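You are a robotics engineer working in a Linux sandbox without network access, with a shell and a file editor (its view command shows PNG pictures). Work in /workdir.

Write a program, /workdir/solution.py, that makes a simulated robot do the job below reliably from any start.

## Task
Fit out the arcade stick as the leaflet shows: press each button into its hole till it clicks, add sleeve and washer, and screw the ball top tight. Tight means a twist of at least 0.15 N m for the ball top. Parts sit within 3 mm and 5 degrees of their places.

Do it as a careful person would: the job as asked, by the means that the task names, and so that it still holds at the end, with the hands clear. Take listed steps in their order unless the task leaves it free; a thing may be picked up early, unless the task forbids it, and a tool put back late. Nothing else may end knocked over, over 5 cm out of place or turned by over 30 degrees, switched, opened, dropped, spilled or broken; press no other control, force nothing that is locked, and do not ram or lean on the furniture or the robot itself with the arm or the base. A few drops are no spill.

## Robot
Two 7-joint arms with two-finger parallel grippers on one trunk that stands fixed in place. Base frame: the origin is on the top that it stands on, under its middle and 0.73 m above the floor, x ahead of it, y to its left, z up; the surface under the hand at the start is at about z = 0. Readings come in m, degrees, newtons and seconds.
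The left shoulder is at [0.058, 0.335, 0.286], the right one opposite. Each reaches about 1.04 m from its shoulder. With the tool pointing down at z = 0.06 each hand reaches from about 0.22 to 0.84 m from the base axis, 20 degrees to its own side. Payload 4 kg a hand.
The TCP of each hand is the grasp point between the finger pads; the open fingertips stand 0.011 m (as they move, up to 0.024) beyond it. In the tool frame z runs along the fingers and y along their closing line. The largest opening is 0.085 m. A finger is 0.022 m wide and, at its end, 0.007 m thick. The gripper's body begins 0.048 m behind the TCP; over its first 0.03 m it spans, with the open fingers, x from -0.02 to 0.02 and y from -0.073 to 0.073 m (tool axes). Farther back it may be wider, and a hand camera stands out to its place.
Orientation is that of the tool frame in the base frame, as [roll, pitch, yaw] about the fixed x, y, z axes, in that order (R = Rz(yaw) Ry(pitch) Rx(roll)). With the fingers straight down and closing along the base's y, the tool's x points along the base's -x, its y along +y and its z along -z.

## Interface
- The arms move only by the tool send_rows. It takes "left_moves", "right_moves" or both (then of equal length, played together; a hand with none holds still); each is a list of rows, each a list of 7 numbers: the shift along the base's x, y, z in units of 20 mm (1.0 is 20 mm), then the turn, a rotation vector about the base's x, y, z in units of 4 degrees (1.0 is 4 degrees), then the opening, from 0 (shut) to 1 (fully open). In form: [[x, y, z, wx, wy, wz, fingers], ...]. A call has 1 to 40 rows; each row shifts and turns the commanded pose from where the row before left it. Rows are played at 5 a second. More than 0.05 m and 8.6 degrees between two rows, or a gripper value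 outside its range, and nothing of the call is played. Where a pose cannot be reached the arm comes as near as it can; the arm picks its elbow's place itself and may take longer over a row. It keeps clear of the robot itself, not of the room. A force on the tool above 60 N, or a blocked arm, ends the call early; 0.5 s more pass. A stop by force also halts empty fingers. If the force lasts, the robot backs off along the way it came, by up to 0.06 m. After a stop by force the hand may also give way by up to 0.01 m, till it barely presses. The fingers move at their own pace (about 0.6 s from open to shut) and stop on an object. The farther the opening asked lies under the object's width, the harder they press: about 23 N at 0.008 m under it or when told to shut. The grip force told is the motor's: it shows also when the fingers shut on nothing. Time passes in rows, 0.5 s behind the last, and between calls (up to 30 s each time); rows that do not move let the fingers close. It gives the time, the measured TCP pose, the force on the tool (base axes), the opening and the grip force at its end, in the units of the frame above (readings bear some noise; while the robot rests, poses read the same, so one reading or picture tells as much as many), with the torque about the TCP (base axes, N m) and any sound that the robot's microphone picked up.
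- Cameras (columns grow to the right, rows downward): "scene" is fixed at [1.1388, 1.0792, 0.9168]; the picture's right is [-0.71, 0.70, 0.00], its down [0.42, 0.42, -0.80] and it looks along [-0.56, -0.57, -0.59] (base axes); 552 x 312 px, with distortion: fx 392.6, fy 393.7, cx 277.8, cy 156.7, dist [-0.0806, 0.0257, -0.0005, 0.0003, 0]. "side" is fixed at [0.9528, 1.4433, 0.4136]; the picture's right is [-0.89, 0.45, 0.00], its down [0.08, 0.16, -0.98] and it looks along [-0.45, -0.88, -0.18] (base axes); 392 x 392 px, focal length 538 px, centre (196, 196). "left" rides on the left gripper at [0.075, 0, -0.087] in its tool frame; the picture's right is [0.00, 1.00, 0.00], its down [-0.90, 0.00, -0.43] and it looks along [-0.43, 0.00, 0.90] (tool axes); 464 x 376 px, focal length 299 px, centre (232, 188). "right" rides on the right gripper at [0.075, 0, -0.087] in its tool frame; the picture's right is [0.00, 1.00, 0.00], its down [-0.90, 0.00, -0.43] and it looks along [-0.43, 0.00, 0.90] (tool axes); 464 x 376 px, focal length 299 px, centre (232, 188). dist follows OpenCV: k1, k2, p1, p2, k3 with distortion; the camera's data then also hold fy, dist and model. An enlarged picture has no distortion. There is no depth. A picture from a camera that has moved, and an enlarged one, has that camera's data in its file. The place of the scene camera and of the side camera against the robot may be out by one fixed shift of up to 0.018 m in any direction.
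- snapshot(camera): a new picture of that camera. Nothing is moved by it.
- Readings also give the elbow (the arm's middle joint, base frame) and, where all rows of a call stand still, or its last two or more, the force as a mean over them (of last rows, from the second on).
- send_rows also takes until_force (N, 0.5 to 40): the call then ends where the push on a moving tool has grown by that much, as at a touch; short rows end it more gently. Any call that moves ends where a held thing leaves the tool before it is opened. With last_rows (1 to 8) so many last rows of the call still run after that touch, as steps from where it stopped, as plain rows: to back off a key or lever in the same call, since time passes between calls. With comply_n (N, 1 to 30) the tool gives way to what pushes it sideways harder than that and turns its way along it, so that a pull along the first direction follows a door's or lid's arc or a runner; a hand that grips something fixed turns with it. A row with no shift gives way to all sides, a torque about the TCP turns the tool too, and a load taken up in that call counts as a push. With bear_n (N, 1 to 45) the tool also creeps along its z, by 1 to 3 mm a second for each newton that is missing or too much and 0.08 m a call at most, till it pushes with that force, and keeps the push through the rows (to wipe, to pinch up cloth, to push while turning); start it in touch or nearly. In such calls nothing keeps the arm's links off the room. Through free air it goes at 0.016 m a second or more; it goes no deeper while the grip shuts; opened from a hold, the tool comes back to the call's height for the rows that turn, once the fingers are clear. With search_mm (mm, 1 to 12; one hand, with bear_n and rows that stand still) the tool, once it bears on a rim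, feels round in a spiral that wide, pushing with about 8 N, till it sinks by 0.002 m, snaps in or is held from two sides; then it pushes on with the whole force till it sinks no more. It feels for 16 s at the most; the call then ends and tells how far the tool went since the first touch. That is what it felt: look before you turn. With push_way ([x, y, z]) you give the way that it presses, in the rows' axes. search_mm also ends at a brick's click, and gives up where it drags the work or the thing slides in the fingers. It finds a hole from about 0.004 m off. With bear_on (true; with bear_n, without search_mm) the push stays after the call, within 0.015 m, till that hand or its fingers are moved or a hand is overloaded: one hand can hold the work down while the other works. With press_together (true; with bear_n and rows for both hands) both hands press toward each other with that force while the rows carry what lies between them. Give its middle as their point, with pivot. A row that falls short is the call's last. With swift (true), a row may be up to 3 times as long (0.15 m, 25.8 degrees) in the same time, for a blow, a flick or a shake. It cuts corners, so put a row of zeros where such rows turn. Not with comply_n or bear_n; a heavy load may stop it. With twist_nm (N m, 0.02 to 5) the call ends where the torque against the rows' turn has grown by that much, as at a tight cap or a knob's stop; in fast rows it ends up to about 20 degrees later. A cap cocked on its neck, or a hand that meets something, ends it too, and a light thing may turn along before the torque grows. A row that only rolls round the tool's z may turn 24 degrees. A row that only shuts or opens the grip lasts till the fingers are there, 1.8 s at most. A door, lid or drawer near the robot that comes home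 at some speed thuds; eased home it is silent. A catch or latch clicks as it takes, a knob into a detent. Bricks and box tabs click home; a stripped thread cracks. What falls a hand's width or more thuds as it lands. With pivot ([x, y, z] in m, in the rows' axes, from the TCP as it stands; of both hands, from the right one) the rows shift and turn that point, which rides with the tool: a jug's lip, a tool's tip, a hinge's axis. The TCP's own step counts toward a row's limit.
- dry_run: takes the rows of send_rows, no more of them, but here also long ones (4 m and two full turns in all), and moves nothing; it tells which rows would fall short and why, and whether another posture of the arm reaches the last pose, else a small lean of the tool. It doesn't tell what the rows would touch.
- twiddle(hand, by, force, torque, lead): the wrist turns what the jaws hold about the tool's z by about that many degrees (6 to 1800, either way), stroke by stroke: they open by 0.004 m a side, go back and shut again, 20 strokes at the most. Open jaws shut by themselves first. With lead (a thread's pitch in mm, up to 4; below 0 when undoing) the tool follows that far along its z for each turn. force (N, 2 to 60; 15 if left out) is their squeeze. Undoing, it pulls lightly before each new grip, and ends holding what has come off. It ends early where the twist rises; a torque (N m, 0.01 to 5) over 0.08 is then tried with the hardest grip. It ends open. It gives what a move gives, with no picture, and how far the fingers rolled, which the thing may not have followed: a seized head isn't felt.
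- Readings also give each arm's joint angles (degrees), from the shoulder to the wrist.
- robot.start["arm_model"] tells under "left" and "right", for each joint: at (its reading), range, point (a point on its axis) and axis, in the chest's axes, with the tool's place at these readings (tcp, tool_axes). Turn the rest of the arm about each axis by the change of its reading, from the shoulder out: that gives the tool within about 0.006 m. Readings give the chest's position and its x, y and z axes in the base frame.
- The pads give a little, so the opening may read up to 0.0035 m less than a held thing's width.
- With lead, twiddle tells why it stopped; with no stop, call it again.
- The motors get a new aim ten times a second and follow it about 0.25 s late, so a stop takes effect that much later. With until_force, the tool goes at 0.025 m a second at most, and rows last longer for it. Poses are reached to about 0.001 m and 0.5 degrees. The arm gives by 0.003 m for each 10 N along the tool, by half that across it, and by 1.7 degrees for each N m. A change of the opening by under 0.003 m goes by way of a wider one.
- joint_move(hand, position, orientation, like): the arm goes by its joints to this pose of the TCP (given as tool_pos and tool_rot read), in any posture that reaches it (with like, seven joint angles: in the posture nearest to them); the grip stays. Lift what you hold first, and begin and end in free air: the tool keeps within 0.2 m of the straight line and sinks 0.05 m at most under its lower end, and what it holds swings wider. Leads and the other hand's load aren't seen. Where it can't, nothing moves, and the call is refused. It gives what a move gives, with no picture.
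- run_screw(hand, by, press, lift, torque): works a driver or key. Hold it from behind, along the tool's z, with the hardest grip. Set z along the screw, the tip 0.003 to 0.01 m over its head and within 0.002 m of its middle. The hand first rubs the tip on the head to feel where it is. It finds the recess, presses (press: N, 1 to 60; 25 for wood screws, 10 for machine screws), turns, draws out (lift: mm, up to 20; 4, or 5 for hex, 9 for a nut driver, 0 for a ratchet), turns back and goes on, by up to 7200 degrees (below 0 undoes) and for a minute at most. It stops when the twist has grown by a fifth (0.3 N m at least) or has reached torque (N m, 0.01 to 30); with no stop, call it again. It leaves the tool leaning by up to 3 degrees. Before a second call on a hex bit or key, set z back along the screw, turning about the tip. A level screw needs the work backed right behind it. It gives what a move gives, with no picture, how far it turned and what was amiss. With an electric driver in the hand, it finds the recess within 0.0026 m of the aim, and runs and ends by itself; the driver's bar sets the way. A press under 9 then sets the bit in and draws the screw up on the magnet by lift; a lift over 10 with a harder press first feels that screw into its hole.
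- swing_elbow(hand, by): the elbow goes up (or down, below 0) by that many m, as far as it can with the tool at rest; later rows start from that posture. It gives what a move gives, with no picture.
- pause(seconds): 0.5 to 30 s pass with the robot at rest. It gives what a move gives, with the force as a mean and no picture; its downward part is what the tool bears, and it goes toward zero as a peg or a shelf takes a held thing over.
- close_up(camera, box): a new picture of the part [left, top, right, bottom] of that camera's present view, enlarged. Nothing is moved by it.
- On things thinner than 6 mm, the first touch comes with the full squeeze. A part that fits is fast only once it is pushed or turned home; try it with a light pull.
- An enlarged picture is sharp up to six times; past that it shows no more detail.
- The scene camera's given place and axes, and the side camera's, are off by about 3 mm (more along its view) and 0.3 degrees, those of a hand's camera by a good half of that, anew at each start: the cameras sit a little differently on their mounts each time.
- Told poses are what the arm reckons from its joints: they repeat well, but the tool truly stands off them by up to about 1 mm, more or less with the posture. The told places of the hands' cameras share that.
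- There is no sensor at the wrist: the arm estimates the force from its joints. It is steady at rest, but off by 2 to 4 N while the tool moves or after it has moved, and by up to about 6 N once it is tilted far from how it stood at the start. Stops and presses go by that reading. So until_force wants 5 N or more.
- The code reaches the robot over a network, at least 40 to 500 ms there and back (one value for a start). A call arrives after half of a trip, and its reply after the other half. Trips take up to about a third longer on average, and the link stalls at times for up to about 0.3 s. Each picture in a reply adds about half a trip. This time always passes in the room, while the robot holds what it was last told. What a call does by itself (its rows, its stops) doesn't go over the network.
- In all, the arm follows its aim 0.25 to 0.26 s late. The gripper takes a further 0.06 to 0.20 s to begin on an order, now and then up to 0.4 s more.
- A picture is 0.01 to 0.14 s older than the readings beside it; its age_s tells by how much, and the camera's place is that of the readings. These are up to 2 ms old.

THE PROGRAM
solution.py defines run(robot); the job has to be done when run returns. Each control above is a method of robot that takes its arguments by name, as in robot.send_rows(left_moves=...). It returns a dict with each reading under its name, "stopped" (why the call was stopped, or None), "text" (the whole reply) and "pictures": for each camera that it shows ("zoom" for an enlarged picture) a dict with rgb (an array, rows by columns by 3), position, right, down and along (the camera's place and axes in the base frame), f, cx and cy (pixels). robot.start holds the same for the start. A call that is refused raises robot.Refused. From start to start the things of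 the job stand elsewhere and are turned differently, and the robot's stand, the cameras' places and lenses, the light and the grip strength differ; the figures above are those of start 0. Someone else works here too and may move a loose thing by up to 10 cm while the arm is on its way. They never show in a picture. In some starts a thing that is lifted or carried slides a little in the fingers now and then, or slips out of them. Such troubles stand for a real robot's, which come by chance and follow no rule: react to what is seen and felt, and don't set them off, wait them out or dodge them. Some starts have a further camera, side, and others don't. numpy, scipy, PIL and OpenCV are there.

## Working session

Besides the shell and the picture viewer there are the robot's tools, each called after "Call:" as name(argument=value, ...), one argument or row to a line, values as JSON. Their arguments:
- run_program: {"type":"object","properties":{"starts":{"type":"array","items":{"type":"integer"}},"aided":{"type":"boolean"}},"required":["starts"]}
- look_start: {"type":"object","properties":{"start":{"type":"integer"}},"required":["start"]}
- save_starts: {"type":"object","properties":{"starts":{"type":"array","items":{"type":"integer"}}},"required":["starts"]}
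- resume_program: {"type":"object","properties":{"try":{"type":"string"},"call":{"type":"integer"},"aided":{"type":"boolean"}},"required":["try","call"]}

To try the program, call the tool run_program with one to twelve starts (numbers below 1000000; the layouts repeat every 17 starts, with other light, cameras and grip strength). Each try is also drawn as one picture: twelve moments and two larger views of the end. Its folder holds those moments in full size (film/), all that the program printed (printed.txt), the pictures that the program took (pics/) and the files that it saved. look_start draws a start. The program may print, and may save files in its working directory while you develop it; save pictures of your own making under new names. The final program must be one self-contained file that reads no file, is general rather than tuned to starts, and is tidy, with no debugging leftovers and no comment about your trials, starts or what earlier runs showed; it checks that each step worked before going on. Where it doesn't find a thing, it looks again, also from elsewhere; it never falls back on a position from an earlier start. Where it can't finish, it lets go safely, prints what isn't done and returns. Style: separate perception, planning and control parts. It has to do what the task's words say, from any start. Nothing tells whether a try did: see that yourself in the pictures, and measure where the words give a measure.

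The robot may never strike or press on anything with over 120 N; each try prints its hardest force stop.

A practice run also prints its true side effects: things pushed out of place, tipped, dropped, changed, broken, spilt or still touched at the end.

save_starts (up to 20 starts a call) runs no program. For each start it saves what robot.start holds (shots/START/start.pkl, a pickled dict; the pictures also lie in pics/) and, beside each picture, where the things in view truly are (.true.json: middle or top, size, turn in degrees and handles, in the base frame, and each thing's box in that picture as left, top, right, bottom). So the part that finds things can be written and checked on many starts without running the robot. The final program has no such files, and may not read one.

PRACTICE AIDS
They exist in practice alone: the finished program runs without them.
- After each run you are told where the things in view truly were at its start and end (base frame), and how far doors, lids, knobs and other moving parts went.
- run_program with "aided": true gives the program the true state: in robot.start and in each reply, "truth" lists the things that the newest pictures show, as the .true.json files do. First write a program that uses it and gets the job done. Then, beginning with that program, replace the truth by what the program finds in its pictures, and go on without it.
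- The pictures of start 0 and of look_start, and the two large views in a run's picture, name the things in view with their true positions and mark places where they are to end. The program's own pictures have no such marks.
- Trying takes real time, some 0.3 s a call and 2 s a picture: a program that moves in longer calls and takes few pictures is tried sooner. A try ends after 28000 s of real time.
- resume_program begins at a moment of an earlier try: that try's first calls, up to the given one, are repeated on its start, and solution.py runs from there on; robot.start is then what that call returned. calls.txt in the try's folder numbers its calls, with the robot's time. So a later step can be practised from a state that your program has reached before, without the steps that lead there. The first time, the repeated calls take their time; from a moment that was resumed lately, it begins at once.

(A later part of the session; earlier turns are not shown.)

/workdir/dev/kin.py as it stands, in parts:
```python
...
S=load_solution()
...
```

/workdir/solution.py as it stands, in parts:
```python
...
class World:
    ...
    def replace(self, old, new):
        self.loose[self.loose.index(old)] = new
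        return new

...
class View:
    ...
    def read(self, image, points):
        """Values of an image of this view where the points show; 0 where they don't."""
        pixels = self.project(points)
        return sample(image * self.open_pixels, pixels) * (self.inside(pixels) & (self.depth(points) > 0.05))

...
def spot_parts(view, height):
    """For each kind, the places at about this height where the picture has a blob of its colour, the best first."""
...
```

```bash
cd /workdir && export OMP_NUM_THREADS=1 OPENBLAS_NUM_THREADS=1; sed -n 30,80p dev/kin.py; cat dev/fake.py | head -20; echo 4 16 | xargs -n1 -P2 timeout 200 python3 -u dev/kin.py
```

```text
            P=s.pose(h); P=S.Pose(P.p+row[:3]*0.02,S.turn(np.radians(row[3:6]*4))@P.R)
            q,ok=s.chains[h].track(np.radians(s.r[h+'_joint angles'])[None],P.p[None],P.R[None])
            if not ok[0] or s.chains[h].slack(q)[0]<0:
                s.r=dict(s.r,text='out of reach',stopped=None); s.log.append('OUT OF REACH'); return s.r
            s.put(h,P,q[0]); g=s.r[h+'_finger_gap']
            if until_force:
                hit=None; low=S.lowest_point(P.p[None],P.R[None],S.hand_spheres(g))[0]
                if s.held:
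                    L=s.held.out_of_frame(P)
                    if L.lowest<0.0061 or (L.kind=='ball' and s.w.over_case(L.centre) and L.centre[2]<0.1055): hit=''
                elif low<s.floor(P)+0.0001: hit=''
                elif g<0.002 and low<0.0665: hit='\nheard: snap'
                if hit is not None: s.r.update(stopped='touch',text="row's line"+hit); return s.r
        want=rows[-1,6]*S.FULL_GAP; P=s.pose(h)
        if s.held and want>0.005:
            L=s.held.out_of_frame(P); s.held=None; s.parts.append(L); s.log.append('in' if s.w.over_case(L.centre) else 'down%d'%L.tilt)
        if not s.held and want<0.001:
            for p in s.parts:
                l=P.to_local(p.centre)
                if (abs(l[0])<0.011 and abs(l[1])<0.005 and 0<l[2]<0.026 or S.length(P.to_local(p.middle)-[0,0,0.015])<0.012) and not s.w.over_case(p.centre):
                    s.held=p.in_frame(P); s.parts.remove(p); s.log.append('%s:%s%d/%d'%(h[0],p.kind,p.tilt,S.angle_between(s.held.axis,-S.UP))); break
        s.r[h+'_finger_gap']=s.held.span if s.held and want<0.005 else want
        return s.r
    def floor(s,P): return s.w.floor_under(min(s.parts,key=lambda p:S.length(p.centre-P.p))) if s.parts and not s.w.over_case(P.p) else 0
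    def twiddle(s,hand,**k):
        s.held=None; s.r=dict(s.r,text='fingers rolled: 10 rose to the torque'); s.r[hand+'_finger_gap']=0.045; return s.r
    def pic(s,c):
        P=s.pose(c); A=S.CAMERA_AXES@P.R.T
        return dict(s.start['pictures'][c],position=P.to_world(S.CAMERA_PLACE),right=A[0],down=A[1],along=A[2])
    def snapshot(s,camera): return dict(text='',pictures={camera:s.pic(camera)})
    def close_up(s,camera,box): return dict(text='',pictures={'zoom':s.pic(camera)})
def shirt_mask(n):
    T=start_of(n)['truth']; c=np.array([t for t in T if 'shirt' in t['name']][0]['centre']); w=S.true_world(T)
    m,c0,R0=pickle.load(open('/workdir/tmp/shirt.pkl','rb'))
    src=c0+((S.TABLE-c)@w.leaflet.R)@R0.T
    return S.sample(m.astype(np.float32),(src-S.TABLE[0,0])[...,1::-1]/S.CELL)>0.5
def go(n,seed):
    K=Kin(n,seed); w=K.w
    S.find_leaflet=lambda v:w.leaflet
    S.refine_leaflet=lambda v,f:f
    S.find_case=lambda v,m:w.case if v.sees(w.case.p[None])[0] else None
    S.fit_case=lambda v,c,m,*a:(w.case,m+1e-9*(len(v)>1),0.9 if all(v and x.inside(x.project(c.to_world(S.RINGS*[1,1,0]))).any() for x in v) else 0)
    def spots(v,h):
        o={}
        for p in K.parts:
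            if v.sees(p.middle[None],0.005)[0] and not w.over_case(p.centre): o.setdefault(p.kind,[]).append(p.middle)
        return o
    S.spot_parts=spots
    def ident(v,k,near,floor,hint=None,fallen=False):
        c=[p for p in K.parts if p.kind==k and S.length(p.middle-near)<0.02]
        if c and not v.sees(c[0].middle[None])[0]: K.log.append('HIDDEN'); return None
"""Kinematic stand-in for quick planner checks."""
import pickle,sys,numpy as np,time
def load_solution(path=None):
    import glob,os
    if path is None:
        path='/workdir/tmp/off%d.py'%(os.getpid()%8); open(path,'w').write(''.join(open(f).read() for f in sorted(glob.glob('/workdir/src/*.py'))+['/workdir/dev/hooks.py']))
    import types; m=types.ModuleType('sol'); sys.modules['sol']=m; exec(compile(open(path).read(),path,'exec'),m.__dict__); return m
def start_of(s):
    import json
    d=pickle.load(open(f'/workdir/shots/{s}/start.pkl','rb')); th={}
    import glob
    T=json.load(open(f'/workdir/shots/{s}/pics/000_scene.true.json'))['things']
    for f in glob.glob(f'/workdir/shots/{s}/pics/*.true.json'):
        for t in json.load(open(f))['things']:
            if t['name'] not in [x['name'] for x in T]: T.append(t)
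    d['truth']=T; return d
class Fake:
    class Refused(Exception): pass
    def __init__(s,S,start):
        s.S=S; s.start=start_of(start); s.r=dict(s.start); s.r['text']=''; s.r['pictures']={}
Step 11 (washer): the part was not found.
Step 11 (washer): the part was not found.
Step 11 (washer): the part was not found.
Step 11 (washer): the part was not found.
Step 11 (washer): the part was not found.
Step 11 (washer): the part was not found.
Step 11 (washer): the part was not found.
Not done: washer, ball
L 4 sim 948 calls 491 cpu 93 l:start85/85 down85 l:start85/45 down0 l:start0/0 l:red0/0 l:yellow0/0 l:green18/0 l:blue0/0 l:white0/0 l:blue0/0 l:red0/0 l:yellow0/29 l:sleeve0/0
Step 11 (washer): the part was not found.
Not done: washer, ball
L 16 sim 949 calls 493 cpu 97 l:start0/0 l:red0/0 l:yellow0/0 l:green0/0 l:blue0/0 l:white0/0 l:blue78/78 down85 l:blue85/45 down0 l:blue0/0 l:red0/0 l:yellow0/19 l:sleeve0/0
```

```bash
cd /workdir && python3 - <<'P'
s=open('dev/kin.py').read()
s=s.replace("    S.spot_parts=spots\n","    S.spot_parts=spots\n    S.spot_washers=lambda v,w_:S.spot_parts(v,0).get('washer',[])\n")
open('dev/kin.py','w').write(s)
P
grep -n "spot_parts\|kin" dev/fall.py | head; export OMP_NUM_THREADS=1 OPENBLAS_NUM_THREADS=1; (seq 0 16 | xargs -n1 -P2 timeout 280 python3 -u dev/kin.py > tmp/kin.out 2>&1 &) ; tail -3 solution.py
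```

```text
3:from kin import *
10:        loose.remove([p for p in loose if p.kind==s[0]][0])
33:        res='NONE'; print('  none L',n,where,q.kind,'tilt %.0f'%q.tilt,'at',q.centre.round(3),'case-local',w.case.to_local(q.centre).round(3),(a@w.case.R).round(2),'leaf',w.leaflet.to_local(q.centre).round(2),flush=True)
    except Setback as e: print('setback',e)
    except OutOfTime: print('out of time')
    finally: SPY.dump(); _b.print('calls',SPY.n,'t',SPY.last['t'])
```

Call:
run_program(
  starts=[38,50,9,36,5,7],
  aided=true,
)

```text
start 38: the program ran to its end; ended at 239 s after 139 calls; force stops 0; side effects: none; picture: runs/021_start38/film.png
truly, at the start (base frame, m): arcade stick case middle [0.577, 0.303, 0.05], turned -130.0 degrees; shaft sleeve middle [0.236, -0.004, 0.022], turned 67.0 degrees; dust washer middle [0.422, 0.076, 0.016], turned -135.0 degrees; small start button middle [0.206, -0.096, 0.013], turned -62.0 degrees; red push button middle [0.197, -0.04, 0.022], turned -75.0 degrees; yellow push button middle [0.129, 0.251, 0.016], turned 36.0 degrees; green push button middle [0.35, -0.125, 0.019], turned -37.0 degrees; blue push button middle [0.321, -0.027, 0.022], turned -167.0 degrees; white push button middle [0.341, 0.314, 0.022], turned 163.0 degrees; blue push button middle [0.158, 0.102, 0.022], turned -25.0 degrees; red push button middle [0.371, -0.075, 0.022], turned 43.0 degrees; yellow push button middle [0.242, 0.141, 0.022], turned 126.0 degrees; ball top middle [0.362, 0.134, 0.023], turned -75.0 degrees; orange t-shirt middle [0.155, -0.179, 0.032], its own corners (two of the hem, then the upper outer ends) [[0.102, -0.238, 0.001], [0.147, -0.181, 0.001], [0.259, -0.213, 0.001], [0.062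, -0.163, 0.001]], the middle of its top edge [0.23, -0.135, 0.005], 20% lying open; project mat middle [0.449, 0.216, 0.008], turned -135.0 degrees; arcade stick leaflet middle [0.661, 0.033, 0.133], turned -135.0 degrees
truly, at the end (base frame, m): arcade stick case middle [0.577, 0.303, 0.05], turned -130.0 degrees; dust washer middle [0.422, 0.076, 0.016], turned -135.0 degrees; small start button middle [0.652, 0.283, 0.05], turned -1.0 degrees; red push button middle [0.197, -0.04, 0.022], turned -75.0 degrees; yellow push button middle [0.129, 0.251, 0.016], turned 36.0 degrees; green push button middle [0.35, -0.125, 0.019], turned -37.0 degrees; blue push button middle [0.321, -0.027, 0.022], turned -167.0 degrees; white push button middle [0.341, 0.314, 0.022], turned 163.0 degrees; blue push button middle [0.158, 0.102, 0.022], turned -25.0 degrees; red push button middle [0.371, -0.075, 0.022], turned 43.0 degrees; yellow push button middle [0.242, 0.141, 0.022], turned 126.0 degrees; ball top middle [0.362, 0.134, 0.023], turned -75.0 degrees; orange t-shirt middle [0.155, -0.179, 0.032], its own corners (two of the hem, then the upper outer ends) [[0.102, -0.238, 0.001], [0.147, -0.181, 0.001], [0.259, -0.213, 0.001], [0.062, -0.163, 0.001]], the middle of its top edge [0.23, -0.135, 0.005], 20% lying open; arcade stick leaflet middle [0.661, 0.033, 0.133], turned -135.0 degrees; project mat middle [0.449, 0.216, 0.008], turned -135.0 degrees
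parts 12 calls 46
step True
calls 139 t 239.1

start 50: the program ran to its end; ended at 223 s after 132 calls; force stops 0; side effects: none; picture: runs/021_start50/film.png
truly, at the start (base frame, m): arcade stick case middle [0.613, 0.401, 0.05], turned 21.0 degrees; shaft sleeve middle [0.421, 0.005, 0.022], turned -64.0 degrees; dust washer middle [0.457, 0.111, 0.016], turned -135.0 degrees; small start button middle [0.34, 0.011, 0.022], turned -100.0 degrees; red push button middle [0.383, 0.279, 0.022], turned 100.0 degrees; yellow push button middle [0.23, 0.318, 0.016], turned -75.0 degrees; green push button middle [0.401, -0.049, 0.022], turned 53.0 degrees; blue push button middle [0.29, -0.104, 0.017], turned -40.0 degrees; white push button middle [0.142, 0.101, 0.022], turned -47.0 degrees; blue push button middle [0.424, 0.226, 0.022], turned 121.0 degrees; red push button middle [0.486, 0.059, 0.022], turned -46.0 degrees; yellow push button middle [0.356, 0.124, 0.022], turned 7.0 degrees; ball top middle [0.21, 0.2, 0.023], turned -89.0 degrees; orange t-shirt middle [0.19, -0.143, 0.032], its own corners (two of the hem, then the upper outer ends) [[0.137, -0.202, 0.001], [0.182, -0.145, 0.001], [0.294, -0.178, 0.001], [0.097, -0.128, 0.001]], the middle of its top edge [0.265, -0.1, 0.005], 20% lying open; project mat middle [0.484, 0.251, 0.008], turned -135.0 degrees
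truly, at the end (base frame, m): arcade stick case middle [0.613, 0.401, 0.05], turned 21.0 degrees; shaft sleeve middle [0.421, 0.005, 0.022], turned -64.0 degrees; dust washer middle [0.457, 0.111, 0.016], turned -135.0 degrees; small start button middle [0.34, 0.011, 0.022], turned -100.0 degrees; red push button middle [0.383, 0.279, 0.022], turned 100.0 degrees; yellow push button middle [0.23, 0.318, 0.016], turned -75.0 degrees; green push button middle [0.401, -0.049, 0.022], turned 53.0 degrees; blue push button middle [0.704, 0.459, 0.05], turned 61.0 degrees; white push button middle [0.142, 0.101, 0.022], turned -47.0 degrees; blue push button middle [0.424, 0.226, 0.022], turned 121.0 degrees; red push button middle [0.486, 0.059, 0.022], turned -46.0 degrees; yellow push button middle [0.356, 0.124, 0.022], turned 7.0 degrees; ball top middle [0.21, 0.2, 0.023], turned -89.0 degrees; project mat middle [0.484, 0.251, 0.008], turned -135.0 degrees; orange t-shirt middle [0.19, -0.143, 0.032], its own corners (two of the hem, then the upper outer ends) [[0.137, -0.202, 0.001], [0.182, -0.145, 0.001], [0.295, -0.177, 0.001], [0.097, -0.128, 0.001]], the middle of its top edge [0.265, -0.1, 0.005], 20% lying open; arcade stick leaflet middle [0.675, 0.048, 0.133], turned -136.0 degrees
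parts 12 calls 51
step True
calls 132 t 223.2

start 9: the program ran to its end; ended at 561 s after 236 calls; force stops 0; side effects: none; picture: runs/021_start9/film.png
truly, at the start (base frame, m): arcade stick case middle [0.514, 0.359, 0.05], turned -147.0 degrees; shaft sleeve middle [0.107, 0.07, 0.022], turned 100.0 degrees; dust washer middle [0.422, 0.076, 0.016], turned -135.0 degrees; small start button middle [0.402, -0.004, 0.022], turned 167.0 degrees; red push button middle [0.2, -0.009, 0.022], turned 51.0 degrees; yellow push button middle [0.359, 0.086, 0.022], turned 52.0 degrees; green push button middle [0.227, 0.122, 0.022], turned -130.0 degrees; blue push button middle [0.292, 0.218, 0.022], turned 53.0 degrees; white push button middle [0.203, 0.217, 0.019], turned 114.0 degrees; blue push button middle [0.311, 0.163, 0.022], turned 40.0 degrees; red push button middle [0.221, 0.333, 0.016], turned 16.0 degrees; yellow push button middle [0.346, -0.106, 0.022], turned 87.0 degrees; ball top middle [0.292, 0.097, 0.023], turned 48.0 degrees; orange t-shirt middle [0.155, -0.179, 0.032], its own corners (two of the hem, then the upper outer ends) [[0.102, -0.238, 0.001], [0.147, -0.181, 0.001], [0.259, -0.213, 0.001], [0.062, -0.163, 0.001]], the middle of its top edge [0.23, -0.135, 0.005], 20% lying open; project mat middle [0.449, 0.216, 0.008], turned -135.0 degrees; arcade stick leaflet middle [0.654, 0.024, 0.133], turned -135.0 degrees
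truly, at the end (base frame, m): arcade stick case middle [0.514, 0.358, 0.05], turned -147.0 degrees; shaft sleeve middle [0.107, 0.07, 0.022], turned 100.0 degrees; dust washer middle [0.332, 0.017, 0.007], turned -141.0 degrees; small start button middle [0.417, -0.007, 0.022], turned 168.0 degrees; red push button middle [0.2, -0.009, 0.022], turned 51.0 degrees; yellow push button middle [0.359, 0.085, 0.022], turned 52.0 degrees; green push button middle [0.227, 0.122, 0.022], turned -130.0 degrees; blue push button middle [0.292, 0.218, 0.022], turned 53.0 degrees; white push button middle [0.203, 0.217, 0.019], turned 114.0 degrees; blue push button middle [0.311, 0.163, 0.022], turned 40.0 degrees; red push button middle [0.221, 0.333, 0.016], turned 16.0 degrees; yellow push button middle [0.347, -0.106, 0.022], turned 87.0 degrees; ball top middle [0.292, 0.097, 0.023], turned 48.0 degrees; project mat middle [0.449, 0.215, 0.008], turned -135.0 degrees; orange t-shirt middle [0.155, -0.179, 0.032], its own corners (two of the hem, then the upper outer ends) [[0.102, -0.238, 0.001], [0.147, -0.181, 0.001], [0.259, -0.213, 0.001], [0.062, -0.163, 0.001]], the middle of its top edge [0.23, -0.135, 0.005], 20% lying open; arcade stick leaflet middle [0.654, 0.024, 0.133], turned -135.0 degrees
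pre 2.1 closed (0.0343, 2.3, [-1.6, 0.5, 6.3], array([-1.2, -1.1,  2.8])) then (0.0343, 2.3) 
RES mat firm FAIL yaw 35 pre 10.4 closed (0.0341, 4.7, [-2.7, 2.8, 15.6], array([ 0. , -0.9,  2.7])) then (0.0341, 4.7) 
RES mat bear FAIL yaw 8 pre 1.4 closed (0.0341, 3.2, [-1.7, 1.0, 11.1], array([ 0.6, -0.6,  2.8])) then (0.0341, 3.2) 
RES mat hard FAIL yaw 24 pre 20.7 closed (0.0332, 8.8, [-3.0, 5.1, 28.3], array([ 0. , -1.9,  2.6])) then (0.0332, 8.8) 
RES mat lean OK yaw 41 pre 5.0 closed (0.0363, 7.2, [-2.3, -0.9, 8.3], array([-0.3, -0.3,  0.9])) then (0.0363, 6.9, 'later', 0.0363, 6.7, array([-8.3, -0.4, 23.6]), 0) 
RES mat hover FAIL yaw 5 pre -0.6 closed (0.0356, 3.1, [-0.5, 0.5, 2.8], array([0.1, 0. , 1.7])) then (0.0337, 0.0) 
RES mat light FAIL yaw 17 pre 1.2 closed (0.0343, 3.5, [0.0, 1.4, 8.7], array([ 0.1, -0.3,  3. ])) then (0.0343, 3.5) 
RES mat firm FAIL yaw 33 pre 9.5 closed (0.0337, 4.9, [-1.6, 1.8, 15.9], array([ 1.4, -0.5,  2.8])) then (0.0337, 4.9) 
RES mat bear FAIL yaw 6 pre 1.7 closed (0.0372, 9.9, [-1.8, 4.0, 9.8], array([-0.8, -0.8,  0.8])) then (0.0411, 0.0) 
RES mat hard FAIL yaw 17 pre 21.2 closed (0.0337, 8.6, [-2.9, 4.1, 26.0], array([ 0.4, -1.1,  2.7])) then (0.0337, 8.6) 
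RES mat lean FAIL yaw 34 pre 5.5 closed (0.0367, 8.8, [-2.0, -0.7, 8.0], array([-1. , -0.4,  1. ])) then (0.0317, 0.1) 
RES mat hover FAIL yaw 8 pre -0.3 closed (0.0337, 1.8, [-0.4, 0.7, 4.0], array([ 0.2, -0.9,  2.7])) then (0.0337, 1.8) 
RES mat light FAIL yaw 23 pre 0.5 closed (0.0343, 2.6, [-0.8, 0.5, 6.2], array([ 0.5, -0.3,  2.8])) then (0.0343, 2.6) 
RES mat firm FAIL yaw 40 pre 9.4 closed (0.0372, 11.2, [-1.2, 1.3, 11.1], array([-0.1, -0.8,  1. ])) then (0.0308, 0.0) 
RES mat bear FAIL yaw 17 pre 1.3 closed (0.0341, 3.3, [-1.9, 1.1, 9.6], array([ 0. , -0.5,  3. ])) then (0.0341, 3.3) 
RES mat hard FAIL yaw 34 pre 21.2 closed (0.0367, 13.6, [-3.2, 3.2, 22.8], array([ 0.6, -1. ,  1.2])) then (0.0288, 0.0) 
RES mat lean OK yaw 8 pre 4.6 closed (0.0363, 6.7, [-1.8, 0.1, 7.8], array([-0.6, -0.3,  1. ])) then (0.0363, 6.7, 'later', 0.0363, 7.4, array([-8.6,  0.2, 23.1]), 0) 
RES mat hover FAIL yaw 38 pre -0.5 closed (0.0328, 0.0, [-1.2, 0.4, 5.3], array([ 0.4, -0.4,  2.7])) then (0.0328, 0.0) 
RES mat light FAIL yaw 10 pre 1.3 closed (0.0341, 2.4, [-1.4, -0.4, 6.0], array([0. , 0.1, 2.7])) then (0.0341, 2.4) 
RES mat firm FAIL yaw 27 pre 10.1 closed (0.0337, 5.7, [-1.0, 0.7, 16.4], array([ 0.6, -1.1,  2.9])) then (0.0337, 5.7) 
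out of time
calls 237 t 561.1

start 36: the program ran to its end; ended at 556 s after 225 calls; force stops 0; side effects: none; picture: runs/021_start36/film.png
truly, at the start (base frame, m): arcade stick case middle [0.548, 0.412, 0.05], turned -118.0 degrees; shaft sleeve middle [0.216, 0.259, 0.022], turned -67.0 degrees; dust washer middle [0.422, 0.146, 0.016], turned -135.0 degrees; small start button middle [0.368, 0.196, 0.022], turned 164.0 degrees; red push button middle [0.255, 0.11, 0.022], turned -37.0 degrees; yellow push button middle [0.455, 0.093, 0.022], turned 139.0 degrees; green push button middle [0.189, 0.177, 0.022], turned 144.0 degrees; blue push button middle [0.295, 0.357, 0.022], turned -88.0 degrees; white push button middle [0.397, 0.049, 0.022], turned 137.0 degrees; blue push button middle [0.351, 0.096, 0.022], turned -74.0 degrees; red push button middle [0.243, 0.008, 0.022], turned -88.0 degrees; yellow push button middle [0.154, 0.236, 0.019], turned 41.0 degrees; ball top middle [0.373, 0.298, 0.023], turned 40.0 degrees; orange t-shirt middle [0.155, -0.108, 0.032], its own corners (two of the hem, then the upper outer ends) [[0.102, -0.167, 0.001], [0.147, -0.11, 0.001], [0.259, -0.143, 0.001], [0.062, -0.092, 0.001]], the middle of its top edge [0.23, -0.065, 0.005], 20% lying open; project mat middle [0.449, 0.286, 0.008], turned -135.0 degrees
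truly, at the end (base frame, m): arcade stick case middle [0.551, 0.426, 0.05], turned -121.0 degrees; shaft sleeve middle [0.217, 0.259, 0.022], turned -67.0 degrees; dust washer middle [0.462, 0.278, 0.007], turned -121.0 degrees; small start button middle [0.369, 0.197, 0.022], turned 164.0 degrees; red push button middle [0.255, 0.11, 0.022], turned -37.0 degrees; yellow push button middle [0.455, 0.093, 0.022], turned 139.0 degrees; green push button middle [0.189, 0.178, 0.022], turned 144.0 degrees; blue push button middle [0.295, 0.358, 0.022], turned -88.0 degrees; white push button middle [0.398, 0.05, 0.022], turned 137.0 degrees; blue push button middle [0.351, 0.097, 0.022], turned -74.0 degrees; red push button middle [0.243, 0.008, 0.022], turned -88.0 degrees; yellow push button middle [0.154, 0.237, 0.019], turned 41.0 degrees; ball top middle [0.374, 0.299, 0.023], turned 40.0 degrees; project mat middle [0.45, 0.287, 0.008], turned -135.0 degrees; project mat middle [0.407, 0.202, -0.122], turned -135.0 degrees; arcade stick leaflet middle [0.641, 0.094, 0.133], turned -135.0 degrees
2.8])) then (0.0336, 0.1) 
RES mat light FAIL yaw 2 pre 0.7 closed (0.0365, 8.4, [-1.2, 1.6, 4.0], array([ 0.1, -0.3,  1.3])) then (0.0329, 0.1) 
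RES mat firm FAIL yaw 18 pre 9.9 closed (0.0293, 1.6, [-1.8, 0.5, 14.9], array([ 2.1, -0.4,  3. ])) then (0.0293, 1.6) 
RES mat bear FAIL yaw 35 pre 0.9 closed (0.0325, 0.0, [-1.8, 1.0, 0.7], array([ 0.4, -0.2,  3.4])) then (0.0325, 0.0) 
RES mat hard FAIL yaw 7 pre 20.1 closed (0.0329, 14.9, [-2.0, 0.2, 24.8], array([1.8, 0. , 2. ])) then (0.0329, 14.9) 
RES mat lean FAIL yaw 20 pre 4.3 closed (0.0344, 3.3, [-3.1, 2.9, 8.5], array([-0.4,  1.8,  1.1])) then (0.0344, 3.3) 
RES mat hover FAIL yaw 37 pre -0.4 closed (0.0333, 0.0, [-1.5, 0.6, 4.9], array([ 0.3, -0.1,  3.1])) then (0.0333, 0.0) 
RES mat light FAIL yaw 9 pre 0.6 closed (0.0333, 1.6, [0.0, 0.3, 5.8], array([ 0.5, -0.7,  2.7])) then (0.0333, 1.6) 
RES mat firm FAIL yaw 26 pre 9.7 closed (0.038, 0.9, [-1.2, 0.2, 2.7], array([-0.3,  0.3,  2.1])) then (0.0315, 0.0) 
RES mat bear FAIL yaw 43 pre 1.4 closed (0.0365, 16.7, [-2.2, 1.3, 11.4], array([ 0. , -0.4,  1.3])) then (0.0315, 0.1) 
RES mat hard FAIL yaw 17 pre 12.8 closed (0.0276, 1.3, [-1.2, -0.8, 17.2], array([ 2.8,  0.2, -1.2])) then (0.0276, 1.3) 
RES mat lean FAIL yaw 32 pre 5.6 closed (0.0329, 0.1, [-2.2, -1.3, 2.9], array([-0.5,  0.5, -1.6])) then (0.0329, 0.1) 
RES mat hover FAIL yaw 4 pre -0.1 closed (0.0344, 3.1, [-0.6, 0.0, 1.8], array([ 0.3, -0.1,  2.4])) then (0.0344, 3.1) 
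RES mat light FAIL yaw 17 pre 2.1 closed (0.0336, 0.1, [-0.6, -0.3, 1.3], array([-0.4,  0. ,  0.3])) then (0.0336, 0.1) 
RES mat firm FAIL yaw 34 pre 10.2 closed (0.0329, 4.5, [-3.9, 1.1, 17.3], array([0.4, 0.6, 2.8])) then (0.0329, 4.5) 
RES mat bear FAIL yaw 6 pre 1.2 closed (0.0333, 0.6, [-0.5, 0.6, 0.8], array([ 0. , -0.1,  2.9])) then (0.0333, 0.6) 
RES mat hard FAIL yaw 23 pre 21.0 closed (0.0344, 18.3, [-5.1, 1.4, 24.8], array([1.2, 0.1, 1.9])) then (0.0344, 18.3) 
RES mat lean OK yaw 40 pre 5.4 closed (0.0365, 13.5, [-2.0, 0.4, 6.5], array([0.6, 0.2, 0.7])) then (0.0359, 12.3, 'later', 0.0359, 12.0, array([-5.1, -0.1, 24. ]), 3) 
RES mat hover FAIL yaw 21 pre -0.8 closed (0.0336, 0.0, [-0.3, -1.2, -0.6], array([-0.4, -0.2,  1.2])) then (0.0336, 0.0) 
RES mat light FAIL yaw 38 pre 0.8 closed (0.0336, 2.0, [-1.4, -0.1, 5.0], array([1.3, 0.5, 2.5])) then (0.0336, 2.0) 
RES mat firm FAIL yaw 11 pre 9.0 closed (0.0319, 3.4, [-3.8, 1.7, 16.6], array([ 0.9, -0.2,  2.9])) then (0.0319, 3.4) 
out of time
calls 226 t 556.1

start 5: the program ran to its end; ended at 480 s after 192 calls; force stops 0; side effects: stick case is still touched; picture: runs/021_start5/film.png
truly, at the start (base frame, m): arcade stick case middle [0.54, 0.379, 0.05], turned 1.0 degrees; shaft sleeve middle [0.395, -0.023, 0.022], turned 127.0 degrees; dust washer middle [0.457, 0.111, 0.016], turned -135.0 degrees; small start button middle [0.44, 0.038, 0.022], turned 130.0 degrees; red push button middle [0.253, 0.156, 0.022], turned 32.0 degrees; yellow push button middle [0.324, 0.136, 0.022], turned 104.0 degrees; green push button middle [0.362, 0.212, 0.022], turned -39.0 degrees; blue push button middle [0.285, 0.081, 0.022], turned -79.0 degrees; white push button middle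 [0.204, 0.245, 0.016], turned 44.0 degrees; blue push button middle [0.144, 0.191, 0.016], turned 39.0 degrees; red push button middle [0.276, 0.252, 0.022], turned 134.0 degrees; yellow push button middle [0.338, -0.096, 0.022], turned 135.0 degrees; ball top middle [0.24, 0.016, 0.023], turned -130.0 degrees; orange t-shirt middle [0.19, -0.143, 0.032], its own corners (two of the hem, then the upper outer ends) [[0.137, -0.202, 0.001], [0.182, -0.145, 0.001], [0.294, -0.178, 0.001], [0.097, -0.128, 0.001]], the middle of its top edge [0.265, -0.1, 0.005], 20% lying open; project mat middle [0.484, 0.251, 0.008], turned -135.0 degrees
truly, at the end (base frame, m): arcade stick case middle [0.542, 0.378, 0.05], turned 1.0 degrees; shaft sleeve middle [0.395, -0.023, 0.022], turned 126.0 degrees; dust washer middle [0.616, 0.287, 0.059], turned -73.0 degrees; small start button middle [0.44, 0.038, 0.022], turned 130.0 degrees; red push button middle [0.253, 0.156, 0.022], turned 32.0 degrees; yellow push button middle [0.324, 0.136, 0.022], turned 104.0 degrees; green push button middle [0.362, 0.212, 0.022], turned -39.0 degrees; blue push button middle [0.285, 0.081, 0.022], turned -79.0 degrees; white push button middle [0.204, 0.245, 0.016], turned 44.0 degrees; blue push button middle [0.144, 0.191, 0.016], turned 39.0 degrees; red push button middle [0.277, 0.252, 0.022], turned 134.0 degrees; yellow push button middle [0.338, -0.096, 0.022], turned 135.0 degrees; ball top middle [0.24, 0.016, 0.023], turned -130.0 degrees; project mat middle [0.485, 0.251, 0.008], turned -135.0 degrees; arcade stick leaflet middle [0.656, 0.037, 0.133], turned -135.0 degrees; orange t-shirt middle [0.19, -0.143, 0.032], its own corners (two of the hem, then the upper outer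 ends) [[0.137, -0.202, 0.001], [0.182, -0.145, 0.001], [0.294, -0.178, 0.001], [0.097, -0.128, 0.001]], the middle of its top edge [0.265, -0.1, 0.005], 20% lying open
1 pre 4.7 closed (0.0356, 11.1, [1.2, 1.7, 5.7], array([0.5, 2.8, 0.7])) then (0.0356, 9.9, 'later', 0.0356, 9.8, array([-7.3,  0. , 24.2]), 0) 
RES panel hover FAIL yaw 43 pre -0.1 closed (0.0333, 0.4, [2.7, -0.4, 0.6], array([0. , 0.3, 1.6])) then (0.0333, 0.4) 
RES panel light FAIL yaw 16 pre 2.4 closed (0.0339, 0.9, [0.0, 0.8, 6.6], array([0.3, 0.4, 2.2])) then (0.0339, 0.9) 
RES panel firm FAIL yaw 33 pre 7.5 closed (0.0319, 1.0, [1.7, 2.0, 9.7], array([1.6, 1.5, 2.6])) then (0.0319, 1.0) 
RES panel bear FAIL yaw 5 pre 2.4 closed (0.0353, 9.6, [-0.5, 1.0, 9.5], array([0.2, 1.6, 1.1])) then (0.0316, 0.0) 
RES panel hard FAIL yaw 19 pre 15.4 closed (0.0308, 4.7, [-2.6, 2.3, 18.1], array([1.3, 2.1, 2.1])) then (0.0308, 4.7) 
RES panel lean FAIL yaw 36 pre 4.7 closed (0.0319, 2.2, [0.5, -0.5, 7.1], array([ 0.9, -0.1,  1.7])) then (0.0319, 2.2) 
RES panel hover FAIL yaw 10 pre 0.6 closed (0.0336, 1.0, [1.1, 0.4, 2.2], array([-0.2,  0.6,  2. ])) then (0.0336, 1.0) 
RES panel light FAIL yaw 25 pre 1.4 closed (0.0336, 0.0, [1.3, 0.3, 4.0], array([-0.1,  0.9,  1.7])) then (0.0336, 0.0) 
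RES panel firm FAIL yaw 43 pre 7.2 closed (0.0347, 10.9, [-1.2, 1.2, 8.9], array([1.7, 1.7, 1.4])) then (0.0347, 10.9) 
RES panel bear FAIL yaw 18 pre 2.0 closed (0.0325, 1.2, [-0.4, 0.1, 9.1], array([0.6, 0.9, 1.7])) then (0.0325, 1.2) 
RES panel hard FAIL yaw 36 pre 14.6 closed (0.0319, 10.0, [0.2, 4.3, 14.4], array([2.7, 2.5, 1.2])) then (0.0319, 10.0) 
RES panel lean FAIL yaw 14 pre 3.2 closed (0.0328, 1.0, [-0.4, -0.7, 7.8], array([-0.5,  0.7,  1. ])) then (0.0328, 1.0) 
RES panel hover FAIL yaw 31 pre 1.4 closed (0.0339, 0.4, [1.6, -0.9, 2.6], array([0.1, 0.4, 2.2])) then (0.0339, 0.4) 
RES panel light FAIL yaw 4 pre 1.8 closed (0.0347, 5.5, [2.0, 1.0, 3.2], array([0. , 0.2, 0.9])) then (0.0347, 5.5) 
RES panel firm OK yaw 20 pre 7.2 closed (0.0356, 13.7, [-1.5, 1.1, 8.5], array([0. , 2.4, 0.8])) then (0.0356, 12.4, 'later', 0.0353, 12.2, array([ 5.1, -0.2, 18.6]), 14) 
RES panel bear FAIL yaw 25 pre 1.4 closed (0.0325, 0.0, [0.3, -0.2, 0.4], array([2.1, 2.3, 3. ])) then (0.0325, 0.0) 
RES panel hard FAIL yaw 43 pre 14.9 closed (0.0308, 9.0, [-2.5, 3.7, 17.2], array([2.3, 2.1, 1.6])) then (0.0308, 9.0) 
RES panel lean FAIL yaw 17 pre 4.2 closed (0.0328, 2.1, [-0.6, 0.5, 7.5], array([-0.1,  1.4,  1.2])) then (0.0328, 2.1) 
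RES panel hover FAIL yaw 35 pre -0.5 closed (0.0339, 0.5, [1.4, 2.5, 1.5], array([ 0.2, -0.1,  1.9])) then (0.0339, 0.5) 
out of time
calls 193 t 480.1

start 7: the program ran to its end; ended at 567 s after 218 calls; force stops 0; side effects: stick washer is still touched; picture: runs/021_start7/film.png
truly, at the start (base frame, m): arcade stick case middle [0.561, 0.286, 0.05], turned -145.0 degrees; shaft sleeve middle [0.414, 0.031, 0.022], turned 44.0 degrees; dust washer middle [0.422, 0.076, 0.016], turned -135.0 degrees; small start button middle [0.332, 0.095, 0.022], turned 161.0 degrees; red push button middle [0.209, 0.062, 0.022], turned 73.0 degrees; yellow push button middle [0.293, 0.163, 0.022], turned -141.0 degrees; green push button middle [0.325, 0.303, 0.022], turned 16.0 degrees; blue push button middle [0.195, 0.287, 0.016], turned -82.0 degrees; white push button middle [0.142, 0.111, 0.022], turned 114.0 degrees; blue push button middle [0.302, -0.033, 0.022], turned 46.0 degrees; red push button middle [0.223, 0.145, 0.022], turned 98.0 degrees; yellow push button middle [0.366, -0.063, 0.022], turned 38.0 degrees; ball top middle [0.163, 0.211, 0.016], turned 57.0 degrees; orange t-shirt middle [0.155, -0.179, 0.032], its own corners (two of the hem, then the upper outer ends) [[0.102, -0.238, 0.001], [0.147, -0.181, 0.001], [0.259, -0.213, 0.001], [0.062, -0.163, 0.001]], the middle of its top edge [0.23, -0.135, 0.005], 20% lying open; project mat middle [0.449, 0.216, 0.008], turned -135.0 degrees; arcade stick leaflet middle [0.644, 0.015, 0.133], turned -135.0 degrees
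truly, at the end (base frame, m): arcade stick case middle [0.561, 0.286, 0.05], turned -145.0 degrees; shaft sleeve middle [0.414, 0.031, 0.022], turned 44.0 degrees; dust washer middle [0.37, 0.172, 0.026], turned -122.0 degrees; small start button middle [0.332, 0.095, 0.022], turned 161.0 degrees; red push button middle [0.209, 0.061, 0.022], turned 73.0 degrees; yellow push button middle [0.293, 0.163, 0.022], turned -141.0 degrees; green push button middle [0.325, 0.303, 0.022], turned 16.0 degrees; blue push button middle [0.195, 0.287, 0.016], turned -82.0 degrees; white push button middle [0.142, 0.111, 0.022], turned 114.0 degrees; blue push button middle [0.302, -0.033, 0.022], turned 46.0 degrees; red push button middle [0.223, 0.145, 0.022], turned 98.0 degrees; yellow push button middle [0.366, -0.063, 0.022], turned 38.0 degrees; ball top middle [0.163, 0.211, 0.016], turned 57.0 degrees; project mat middle [0.449, 0.216, 0.008], turned -135.0 degrees; orange t-shirt middle [0.155, -0.179, 0.032], its own corners (two of the hem, then the upper outer ends) [[0.102, -0.238, 0.001], [0.147, -0.181, 0.001], [0.259, -0.213, 0.001], [0.062, -0.163, 0.001]], the middle of its top edge [0.23, -0.135, 0.005], 20% lying open; arcade stick leaflet middle [0.644, 0.015, 0.133], turned -135.0 degrees
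036, 9.5, array([ 0.7,  0.2, 22.7]), 0) 
RES mat firm FAIL yaw 18 pre 10.9 closed (0.0312, 4.7, [-2.3, 0.3, 19.2], array([ 0.8, -0.7,  3. ])) then (0.0312, 4.7) 
RES mat bear FAIL yaw 35 pre 1.1 closed (0.036, 0.2, [-0.1, -0.1, 1.2], array([ 0.9, -0.3,  2.3])) then (0.032, 0.1) 
RES mat hard FAIL yaw 8 pre 23.4 closed (0.0308, 10.0, [-3.0, 1.7, 30.9], array([ 1. , -0.7,  2.5])) then (0.0308, 10.0) 
RES mat lean FAIL yaw 24 pre 6.9 closed (0.0312, 3.1, [-0.1, 2.4, 12.0], array([1.5, 0.1, 2.6])) then (0.0312, 3.1) 
RES mat hover FAIL yaw 41 pre -0.3 closed (0.034, 0.5, [1.0, 0.2, 5.8], array([-0.6, -0.3,  2.6])) then (0.034, 0.5) 
RES mat light FAIL yaw 17 pre 1.1 closed (0.0335, 0.3, [-1.4, 0.2, 8.5], array([-0.3, -0.4,  2.8])) then (0.0335, 0.3) 
RES mat firm FAIL yaw 33 pre 10.7 closed (0.032, 2.1, [0.1, -0.4, 16.7], array([ 1.9, -1.7,  2.4])) then (0.032, 2.1) 
RES mat bear FAIL yaw 6 pre 1.9 closed (0.0332, 1.7, [0.7, 0.0, 9.6], array([ 1.9, -1.4,  2.4])) then (0.0332, 1.7) 
RES mat hard FAIL yaw 8 pre 23.7 closed (0.0492, 2.6, [-0.4, 0.2, -0.3], array([ 0.5, -0.7,  0.6])) then (0.0296, 0.1) 
RES mat lean FAIL yaw 18 pre 5.2 closed (0.0344, 9.0, [1.0, 1.6, 11.2], array([0.9, 0.4, 1.9])) then (0.0344, 9.0) 
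RES mat hover FAIL yaw 35 pre 0.7 closed (0.0364, 0.9, [-0.3, -1.1, 6.0], array([0.3, 0. , 2.3])) then (0.0335, 0.1) 
RES mat light FAIL yaw 7 pre 1.4 closed (0.034, 2.0, [-0.4, -1.6, 9.5], array([0.9, 0.2, 2.6])) then (0.034, 2.0) 
RES mat firm FAIL yaw 24 pre 10.9 closed (0.0332, 9.2, [1.0, -2.1, 17.2], array([ 1.7, -0.7,  2.4])) then (0.0332, 9.2) 
RES mat bear FAIL yaw 41 pre 0.6 closed (0.038, 0.0, [0.6, -0.1, 2.7], array([ 0.5, -0.1,  0.8])) then (0.0308, 0.1) 
RES mat hard FAIL yaw 17 pre 24.7 closed (0.0328, 19.8, [0.7, 1.2, 29.0], array([ 2.3, -2.4,  2.2])) then (0.0328, 19.8) 
RES mat lean FAIL yaw 33 pre 5.6 closed (0.0308, 1.4, [1.9, 2.9, 13.0], array([ 1.5, -0.5,  2.2])) then (0.0308, 1.4) 
RES mat hover FAIL yaw 7 pre 0.1 closed (0.034, 0.4, [-2.5, 0.0, 3.6], array([-0.2, -0.5,  2.5])) then (0.034, 0.4) 
RES mat light FAIL yaw 22 pre 0.5 closed (0.0332, 0.9, [-1.1, 0.8, 7.8], array([-0.2, -0.2,  2.9])) then (0.0332, 0.9) 
RES mat firm OK yaw 39 pre 10.8 closed (0.0364, 22.4, [-1.1, -1.1, 12.3], array([ 1.1, -0.4,  1.3])) then (0.0364, 21.8, 'later', 0.036, 21.4, array([ 0.2,  0.8, 22.6]), 0) 
RES mat bear FAIL yaw 26 pre 0.8 closed (0.0369, 0.4, [0.5, 0.2, 1.3], array([ 0.4, -0.3,  2.3])) then (0.032, 0.0) 
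out of time
calls 219 t 567.0
```

```bash
cd /workdir; cat tmp/kin.out; grep -h "^RES" runs/021_*/printed.txt | awk '{k=$3; n[k]++; if($4=="OK") ok[k]++} END{for(k in n) print k, ok[k]+0, "/", n[k]}'; for s in 9 36 5 7; do echo == $s; grep -h "case normal" runs/021_start$s/printed.txt; grep -h "^RES" runs/021_start$s/printed.txt | grep -E "lean|OK" | cut -c1-200; done; for s in 38 50; do grep -E "^[0-9]+ " runs/021_start$s/calls.log | grep real | awk 'NR%12==0{print $1,$5,$7}' | tr '\n' ';'; echo; done
```

```text
The arcade stick is fitted out.
L 0 sim 614 calls 330 cpu 40 l:start0/18 l:red0/0 l:yellow0/0 l:green85/117 down85 l:green85/44 down0 l:green0/0 l:blue0/10 l:white0/0 l:blue0/0 l:red0/10 l:yellow0/0 l:sleeve0/0 l:washer0/0 l:ball0/0
The arcade stick is fitted out.
L 1 sim 701 calls 359 cpu 42 l:start0/0 l:red0/0 l:yellow0/0 l:green0/0 l:blue0/0 l:white0/0 l:blue0/9 l:red17/18 l:yellow0/0 l:sleeve90/87 down89 l:sleeve89/57 down0 l:sleeve0/0 l:washer0/0 l:ball0/0
The arcade stick is fitted out.
L 2 sim 534 calls 297 cpu 31 l:start0/0 l:red0/0 l:yellow0/0 l:green0/9 l:blue0/0 l:white0/0 l:blue0/0 l:red0/0 l:yellow15/18 l:sleeve0/18 l:washer0/0 l:ball0/0
The arcade stick is fitted out.
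L 3 sim 603 calls 331 cpu 42 l:start0/0 l:red0/19 l:yellow0/0 l:green0/19 l:blue0/0 l:white0/0 l:blue0/0 l:red85/87 down86 l:red86/44 down0 l:red0/0 l:yellow0/0 l:sleeve0/0 l:washer0/0 l:ball0/0
The arcade stick is fitted out.
L 4 sim 612 calls 336 cpu 43 l:start85/85 down86 l:start86/45 down0 l:start0/0 l:red0/0 l:yellow0/0 l:green18/0 l:blue0/0 l:white0/0 l:blue0/0 l:red0/0 l:yellow0/29 l:sleeve0/0 l:washer0/0 l:ball0/0
The arcade stick is fitted out.
L 5 sim 688 calls 367 cpu 57 l:start0/0 l:red0/9 l:yellow0/0 l:green0/0 l:blue0/0 l:white85/101 down86 l:white86/45 down0 l:white0/0 l:blue85/102 down86 l:blue86/44 down0 l:blue0/0 l:red0/0 l:yellow0/0 l:sleeve0/0 l:washer0/0 l:ball0/0
The arcade stick is fitted out.
L 6 sim 640 calls 339 cpu 48 l:start0/0 l:red0/0 l:yellow0/0 l:green0/0 l:blue0/0 l:white0/0 l:blue85/86 down86 l:blue86/44 down0 l:blue0/0 l:red0/0 l:yellow0/0 l:sleeve0/0 l:washer0/0 l:ball0/0
The arcade stick is fitted out.
L 7 sim 621 calls 336 cpu 51 l:start0/0 l:red0/0 l:yellow0/0 l:green0/0 l:blue0/18 l:white0/0 l:blue0/0 l:red0/0 l:yellow0/0 l:sleeve0/0 l:washer0/0 l:ball93/56 down65 l:ball65/18 down0 l:ball0/0
The arcade stick is fitted out.
L 8 sim 528 calls 297 cpu 46 l:start0/0 l:red0/0 l:yellow0/9 l:green0/0 l:blue0/19 l:white0/0 l:blue0/0 l:red0/0 l:yellow0/0 l:sleeve0/18 l:washer0/0 l:ball0/0
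The arcade stick is fitted out.
L 9 sim 536 calls 300 cpu 47 l:start0/0 l:red0/18 l:yellow0/0 l:green0/0 l:blue0/0 l:white14/9 l:blue0/0 l:red0/0 l:yellow0/10 l:sleeve0/0 l:washer0/0 l:ball0/0
The arcade stick is fitted out.
L 10 sim 679 calls 362 cpu 62 l:start0/29 l:red0/10 l:yellow0/19 l:green0/0 l:blue0/0 l:white0/10 l:blue0/0 l:red85/72 down86 l:red86/44 down0 l:red0/0 l:yellow0/0 l:sleeve0/45 l:washer0/0 l:ball0/10 down0 l:ball0/0
The arcade stick is fitted out.
L 11 sim 560 calls 296 cpu 38 l:start0/9 l:red0/0 l:yellow0/0 l:green0/0 l:blue0/0 l:white0/0 l:blue0/0 l:red0/0 l:yellow0/9 l:sleeve0/10 l:washer0/0 l:ball0/0
The arcade stick is fitted out.
L 12 sim 557 calls 299 cpu 36 l:start0/9 l:red0/0 l:yellow0/0 l:green0/0 l:blue0/0 l:white0/0 l:blue0/0 l:red0/0 l:yellow0/0 l:sleeve0/9 l:washer0/0 l:ball0/0
The arcade stick is fitted out.
L 13 sim 600 calls 326 cpu 40 l:start0/0 l:red0/0 l:yellow0/0 l:green0/0 l:blue0/0 l:white0/0 l:blue0/29 l:red0/10 l:yellow17/10 l:sleeve0/0 l:washer0/0 l:ball0/10 down0 l:ball0/0
The arcade stick is fitted out.
L 14 sim 624 calls 334 cpu 45 l:start85/131 down86 l:start86/45 down0 l:start0/0 l:red0/0 l:yellow0/19 l:green0/0 l:blue0/10 l:white0/0 l:blue0/0 l:red0/29 l:yellow0/0 l:sleeve0/9 l:washer0/0 l:ball0/0
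The arcade stick is fitted out.
L 15 sim 609 calls 330 cpu 37 l:start0/9 l:red0/0 l:yellow0/0 l:green0/29 l:blue0/29 l:white0/10 l:blue0/0 l:red0/0 l:yellow0/0 l:sleeve0/0 l:washer0/0 l:ball0/10 down0 l:ball0/0
The arcade stick is fitted out.
L 16 sim 671 calls 354 cpu 47 l:start0/0 l:red0/0 l:yellow0/0 l:green0/0 l:blue0/0 l:white0/0 l:blue78/77 down85 l:blue85/45 down0 l:blue0/0 l:red0/0 l:yellow0/19 l:sleeve0/0 l:washer0/0 l:ball0/9 down0 l:ball0/0
light 1 / 20
lean 5 / 19
hover 1 / 20
hard 0 / 18
bear 1 / 19
firm 2 / 21
== 9
case normal [-0.0002 -0.0033  1.    ]
RES mat lean FAIL yaw 20 pre 6.5 closed (0.0363, 9.5, [-1.4, 0.2, 9.4], array([0.1, 0.4, 1.1])) then (0.0323, 0.0) 
RES mat bear OK yaw 44 pre 0.8 closed (0.0361, 6.9, [0.8, 0.4, 9.7], array([ 1.3, -0.6,  1.3])) then (0.0361, 6.1, 'later', 0.0319, 0.2, array([-0.5,  1.4, 36.2]), 0) 
RES mat lean FAIL yaw 33 pre 5.5 closed (0.0367, 9.1, [-1.0, -0.4, 8.5], array([-0.5, -0.1,  1.2])) then (0.0451, 0.2) 
RES mat lean OK yaw 41 pre 5.0 closed (0.0363, 7.2, [-2.3, -0.9, 8.3], array([-0.3, -0.3,  0.9])) then (0.0363, 6.9, 'later', 0.0363, 6.7, array([-8.3, -0.4, 23.6]), 0) 
RES mat lean FAIL yaw 34 pre 5.5 closed (0.0367, 8.8, [-2.0, -0.7, 8.0], array([-1. , -0.4,  1. ])) then (0.0317, 0.1) 
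RES mat lean OK yaw 8 pre 4.6 closed (0.0363, 6.7, [-1.8, 0.1, 7.8], array([-0.6, -0.3,  1. ])) then (0.0363, 6.7, 'later', 0.0363, 7.4, array([-8.6,  0.2, 23.1]), 0) 
== 36
case normal [0.0005 0.0019 1.    ]
RES mat lean OK yaw 44 pre 5.2 closed (0.0359, 13.1, [0.2, 1.9, 6.6], array([1.3, 0.4, 1.1])) then (0.0359, 13.6, 'later', 0.0359, 13.2, array([-6.5,  0.3, 23.1]), 1) 
RES mat lean FAIL yaw 14 pre 5.3 closed (0.0369, 16.3, [-1.0, 2.3, 6.9], array([ 0.1, -0.2,  0.8])) then (0.0325, 0.1) 
RES mat lean FAIL yaw 20 pre 4.3 closed (0.0344, 3.3, [-3.1, 2.9, 8.5], array([-0.4,  1.8,  1.1])) then (0.0344, 3.3) 
RES mat lean FAIL yaw 32 pre 5.6 closed (0.0329, 0.1, [-2.2, -1.3, 2.9], array([-0.5,  0.5, -1.6])) then (0.0329, 0.1) 
RES mat lean OK yaw 40 pre 5.4 closed (0.0365, 13.5, [-2.0, 0.4, 6.5], array([0.6, 0.2, 0.7])) then (0.0359, 12.3, 'later', 0.0359, 12.0, array([-5.1, -0.1, 24. ]), 3) 
== 5
case normal [-0.0175  0.0256  0.9995]
RES panel lean FAIL yaw 24 pre 5.8 closed (0.0319, 0.0, [0.8, 0.1, 1.7], array([ 0.4, -0.8,  2. ])) then (0.0319, 0.0) 
RES panel lean OK yaw 1 pre 4.7 closed (0.0356, 11.1, [1.2, 1.7, 5.7], array([0.5, 2.8, 0.7])) then (0.0356, 9.9, 'later', 0.0356, 9.8, array([-7.3,  0. , 24.2]), 0) 
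RES panel lean FAIL yaw 36 pre 4.7 closed (0.0319, 2.2, [0.5, -0.5, 7.1], array([ 0.9, -0.1,  1.7])) then (0.0319, 2.2) 
RES panel lean FAIL yaw 14 pre 3.2 closed (0.0328, 1.0, [-0.4, -0.7, 7.8], array([-0.5,  0.7,  1. ])) then (0.0328, 1.0) 
RES panel firm OK yaw 20 pre 7.2 closed (0.0356, 13.7, [-1.5, 1.1, 8.5], array([0. , 2.4, 0.8])) then (0.0356, 12.4, 'later', 0.0353, 12.2, array([ 5.1, -0.2, 18.6]), 14) 
RES panel lean FAIL yaw 17 pre 4.2 closed (0.0328, 2.1, [-0.6, 0.5, 7.5], array([-0.1,  1.4,  1.2])) then (0.0328, 2.1) 
== 7
case normal [-0.0018  0.0024  1.    ]
RES mat lean FAIL yaw 23 pre 5.2 closed (0.0328, 2.0, [1.3, 2.5, 11.8], array([ 1.2, -0.2,  2.1])) then (0.0328, 2.0) 
RES mat hover OK yaw 40 pre 1.3 closed (0.036, 10.0, [0.7, -1.2, 1.1], array([-0.2, -0.4,  1.8])) then (0.036, 9.7, 'later', 0.036, 9.6, array([ 0.8,  0.6, 23.2]), 4) 
RES mat light OK yaw 1 pre 0.8 closed (0.036, 10.1, [-0.2, 0.5, 4.1], array([-0.1, -0.2,  1. ])) then (0.036, 8.9, 'later', 0.036, 9.5, array([ 0.7,  0.2, 22.7]), 0) 
RES mat lean FAIL yaw 24 pre 6.9 closed (0.0312, 3.1, [-0.1, 2.4, 12.0], array([1.5, 0.1, 2.6])) then (0.0312, 3.1) 
RES mat lean FAIL yaw 18 pre 5.2 closed (0.0344, 9.0, [1.0, 1.6, 11.2], array([0.9, 0.4, 1.9])) then (0.0344, 9.0) 
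RES mat lean FAIL yaw 33 pre 5.6 closed (0.0308, 1.4, [1.9, 2.9, 13.0], array([ 1.5, -0.5,  2.2])) then (0.0308, 1.4) 
RES mat firm OK yaw 39 pre 10.8 closed (0.0364, 22.4, [-1.1, -1.1, 12.3], array([ 1.1, -0.4,  1.3])) then (0.0364, 21.8, 'later', 0.036, 21.4, array([ 0.2,  0.8, 22.6]), 0) 
16 31.7 45;55 85.3 150;69 118.0 225;84 148.0 268;100 183.0 327;119 214.0 383;139 239.1 428;
17 32.7 47;59 85.8 152;73 116.7 288;87 149.3 333;101 177.3 381;121 205.6 434;
```

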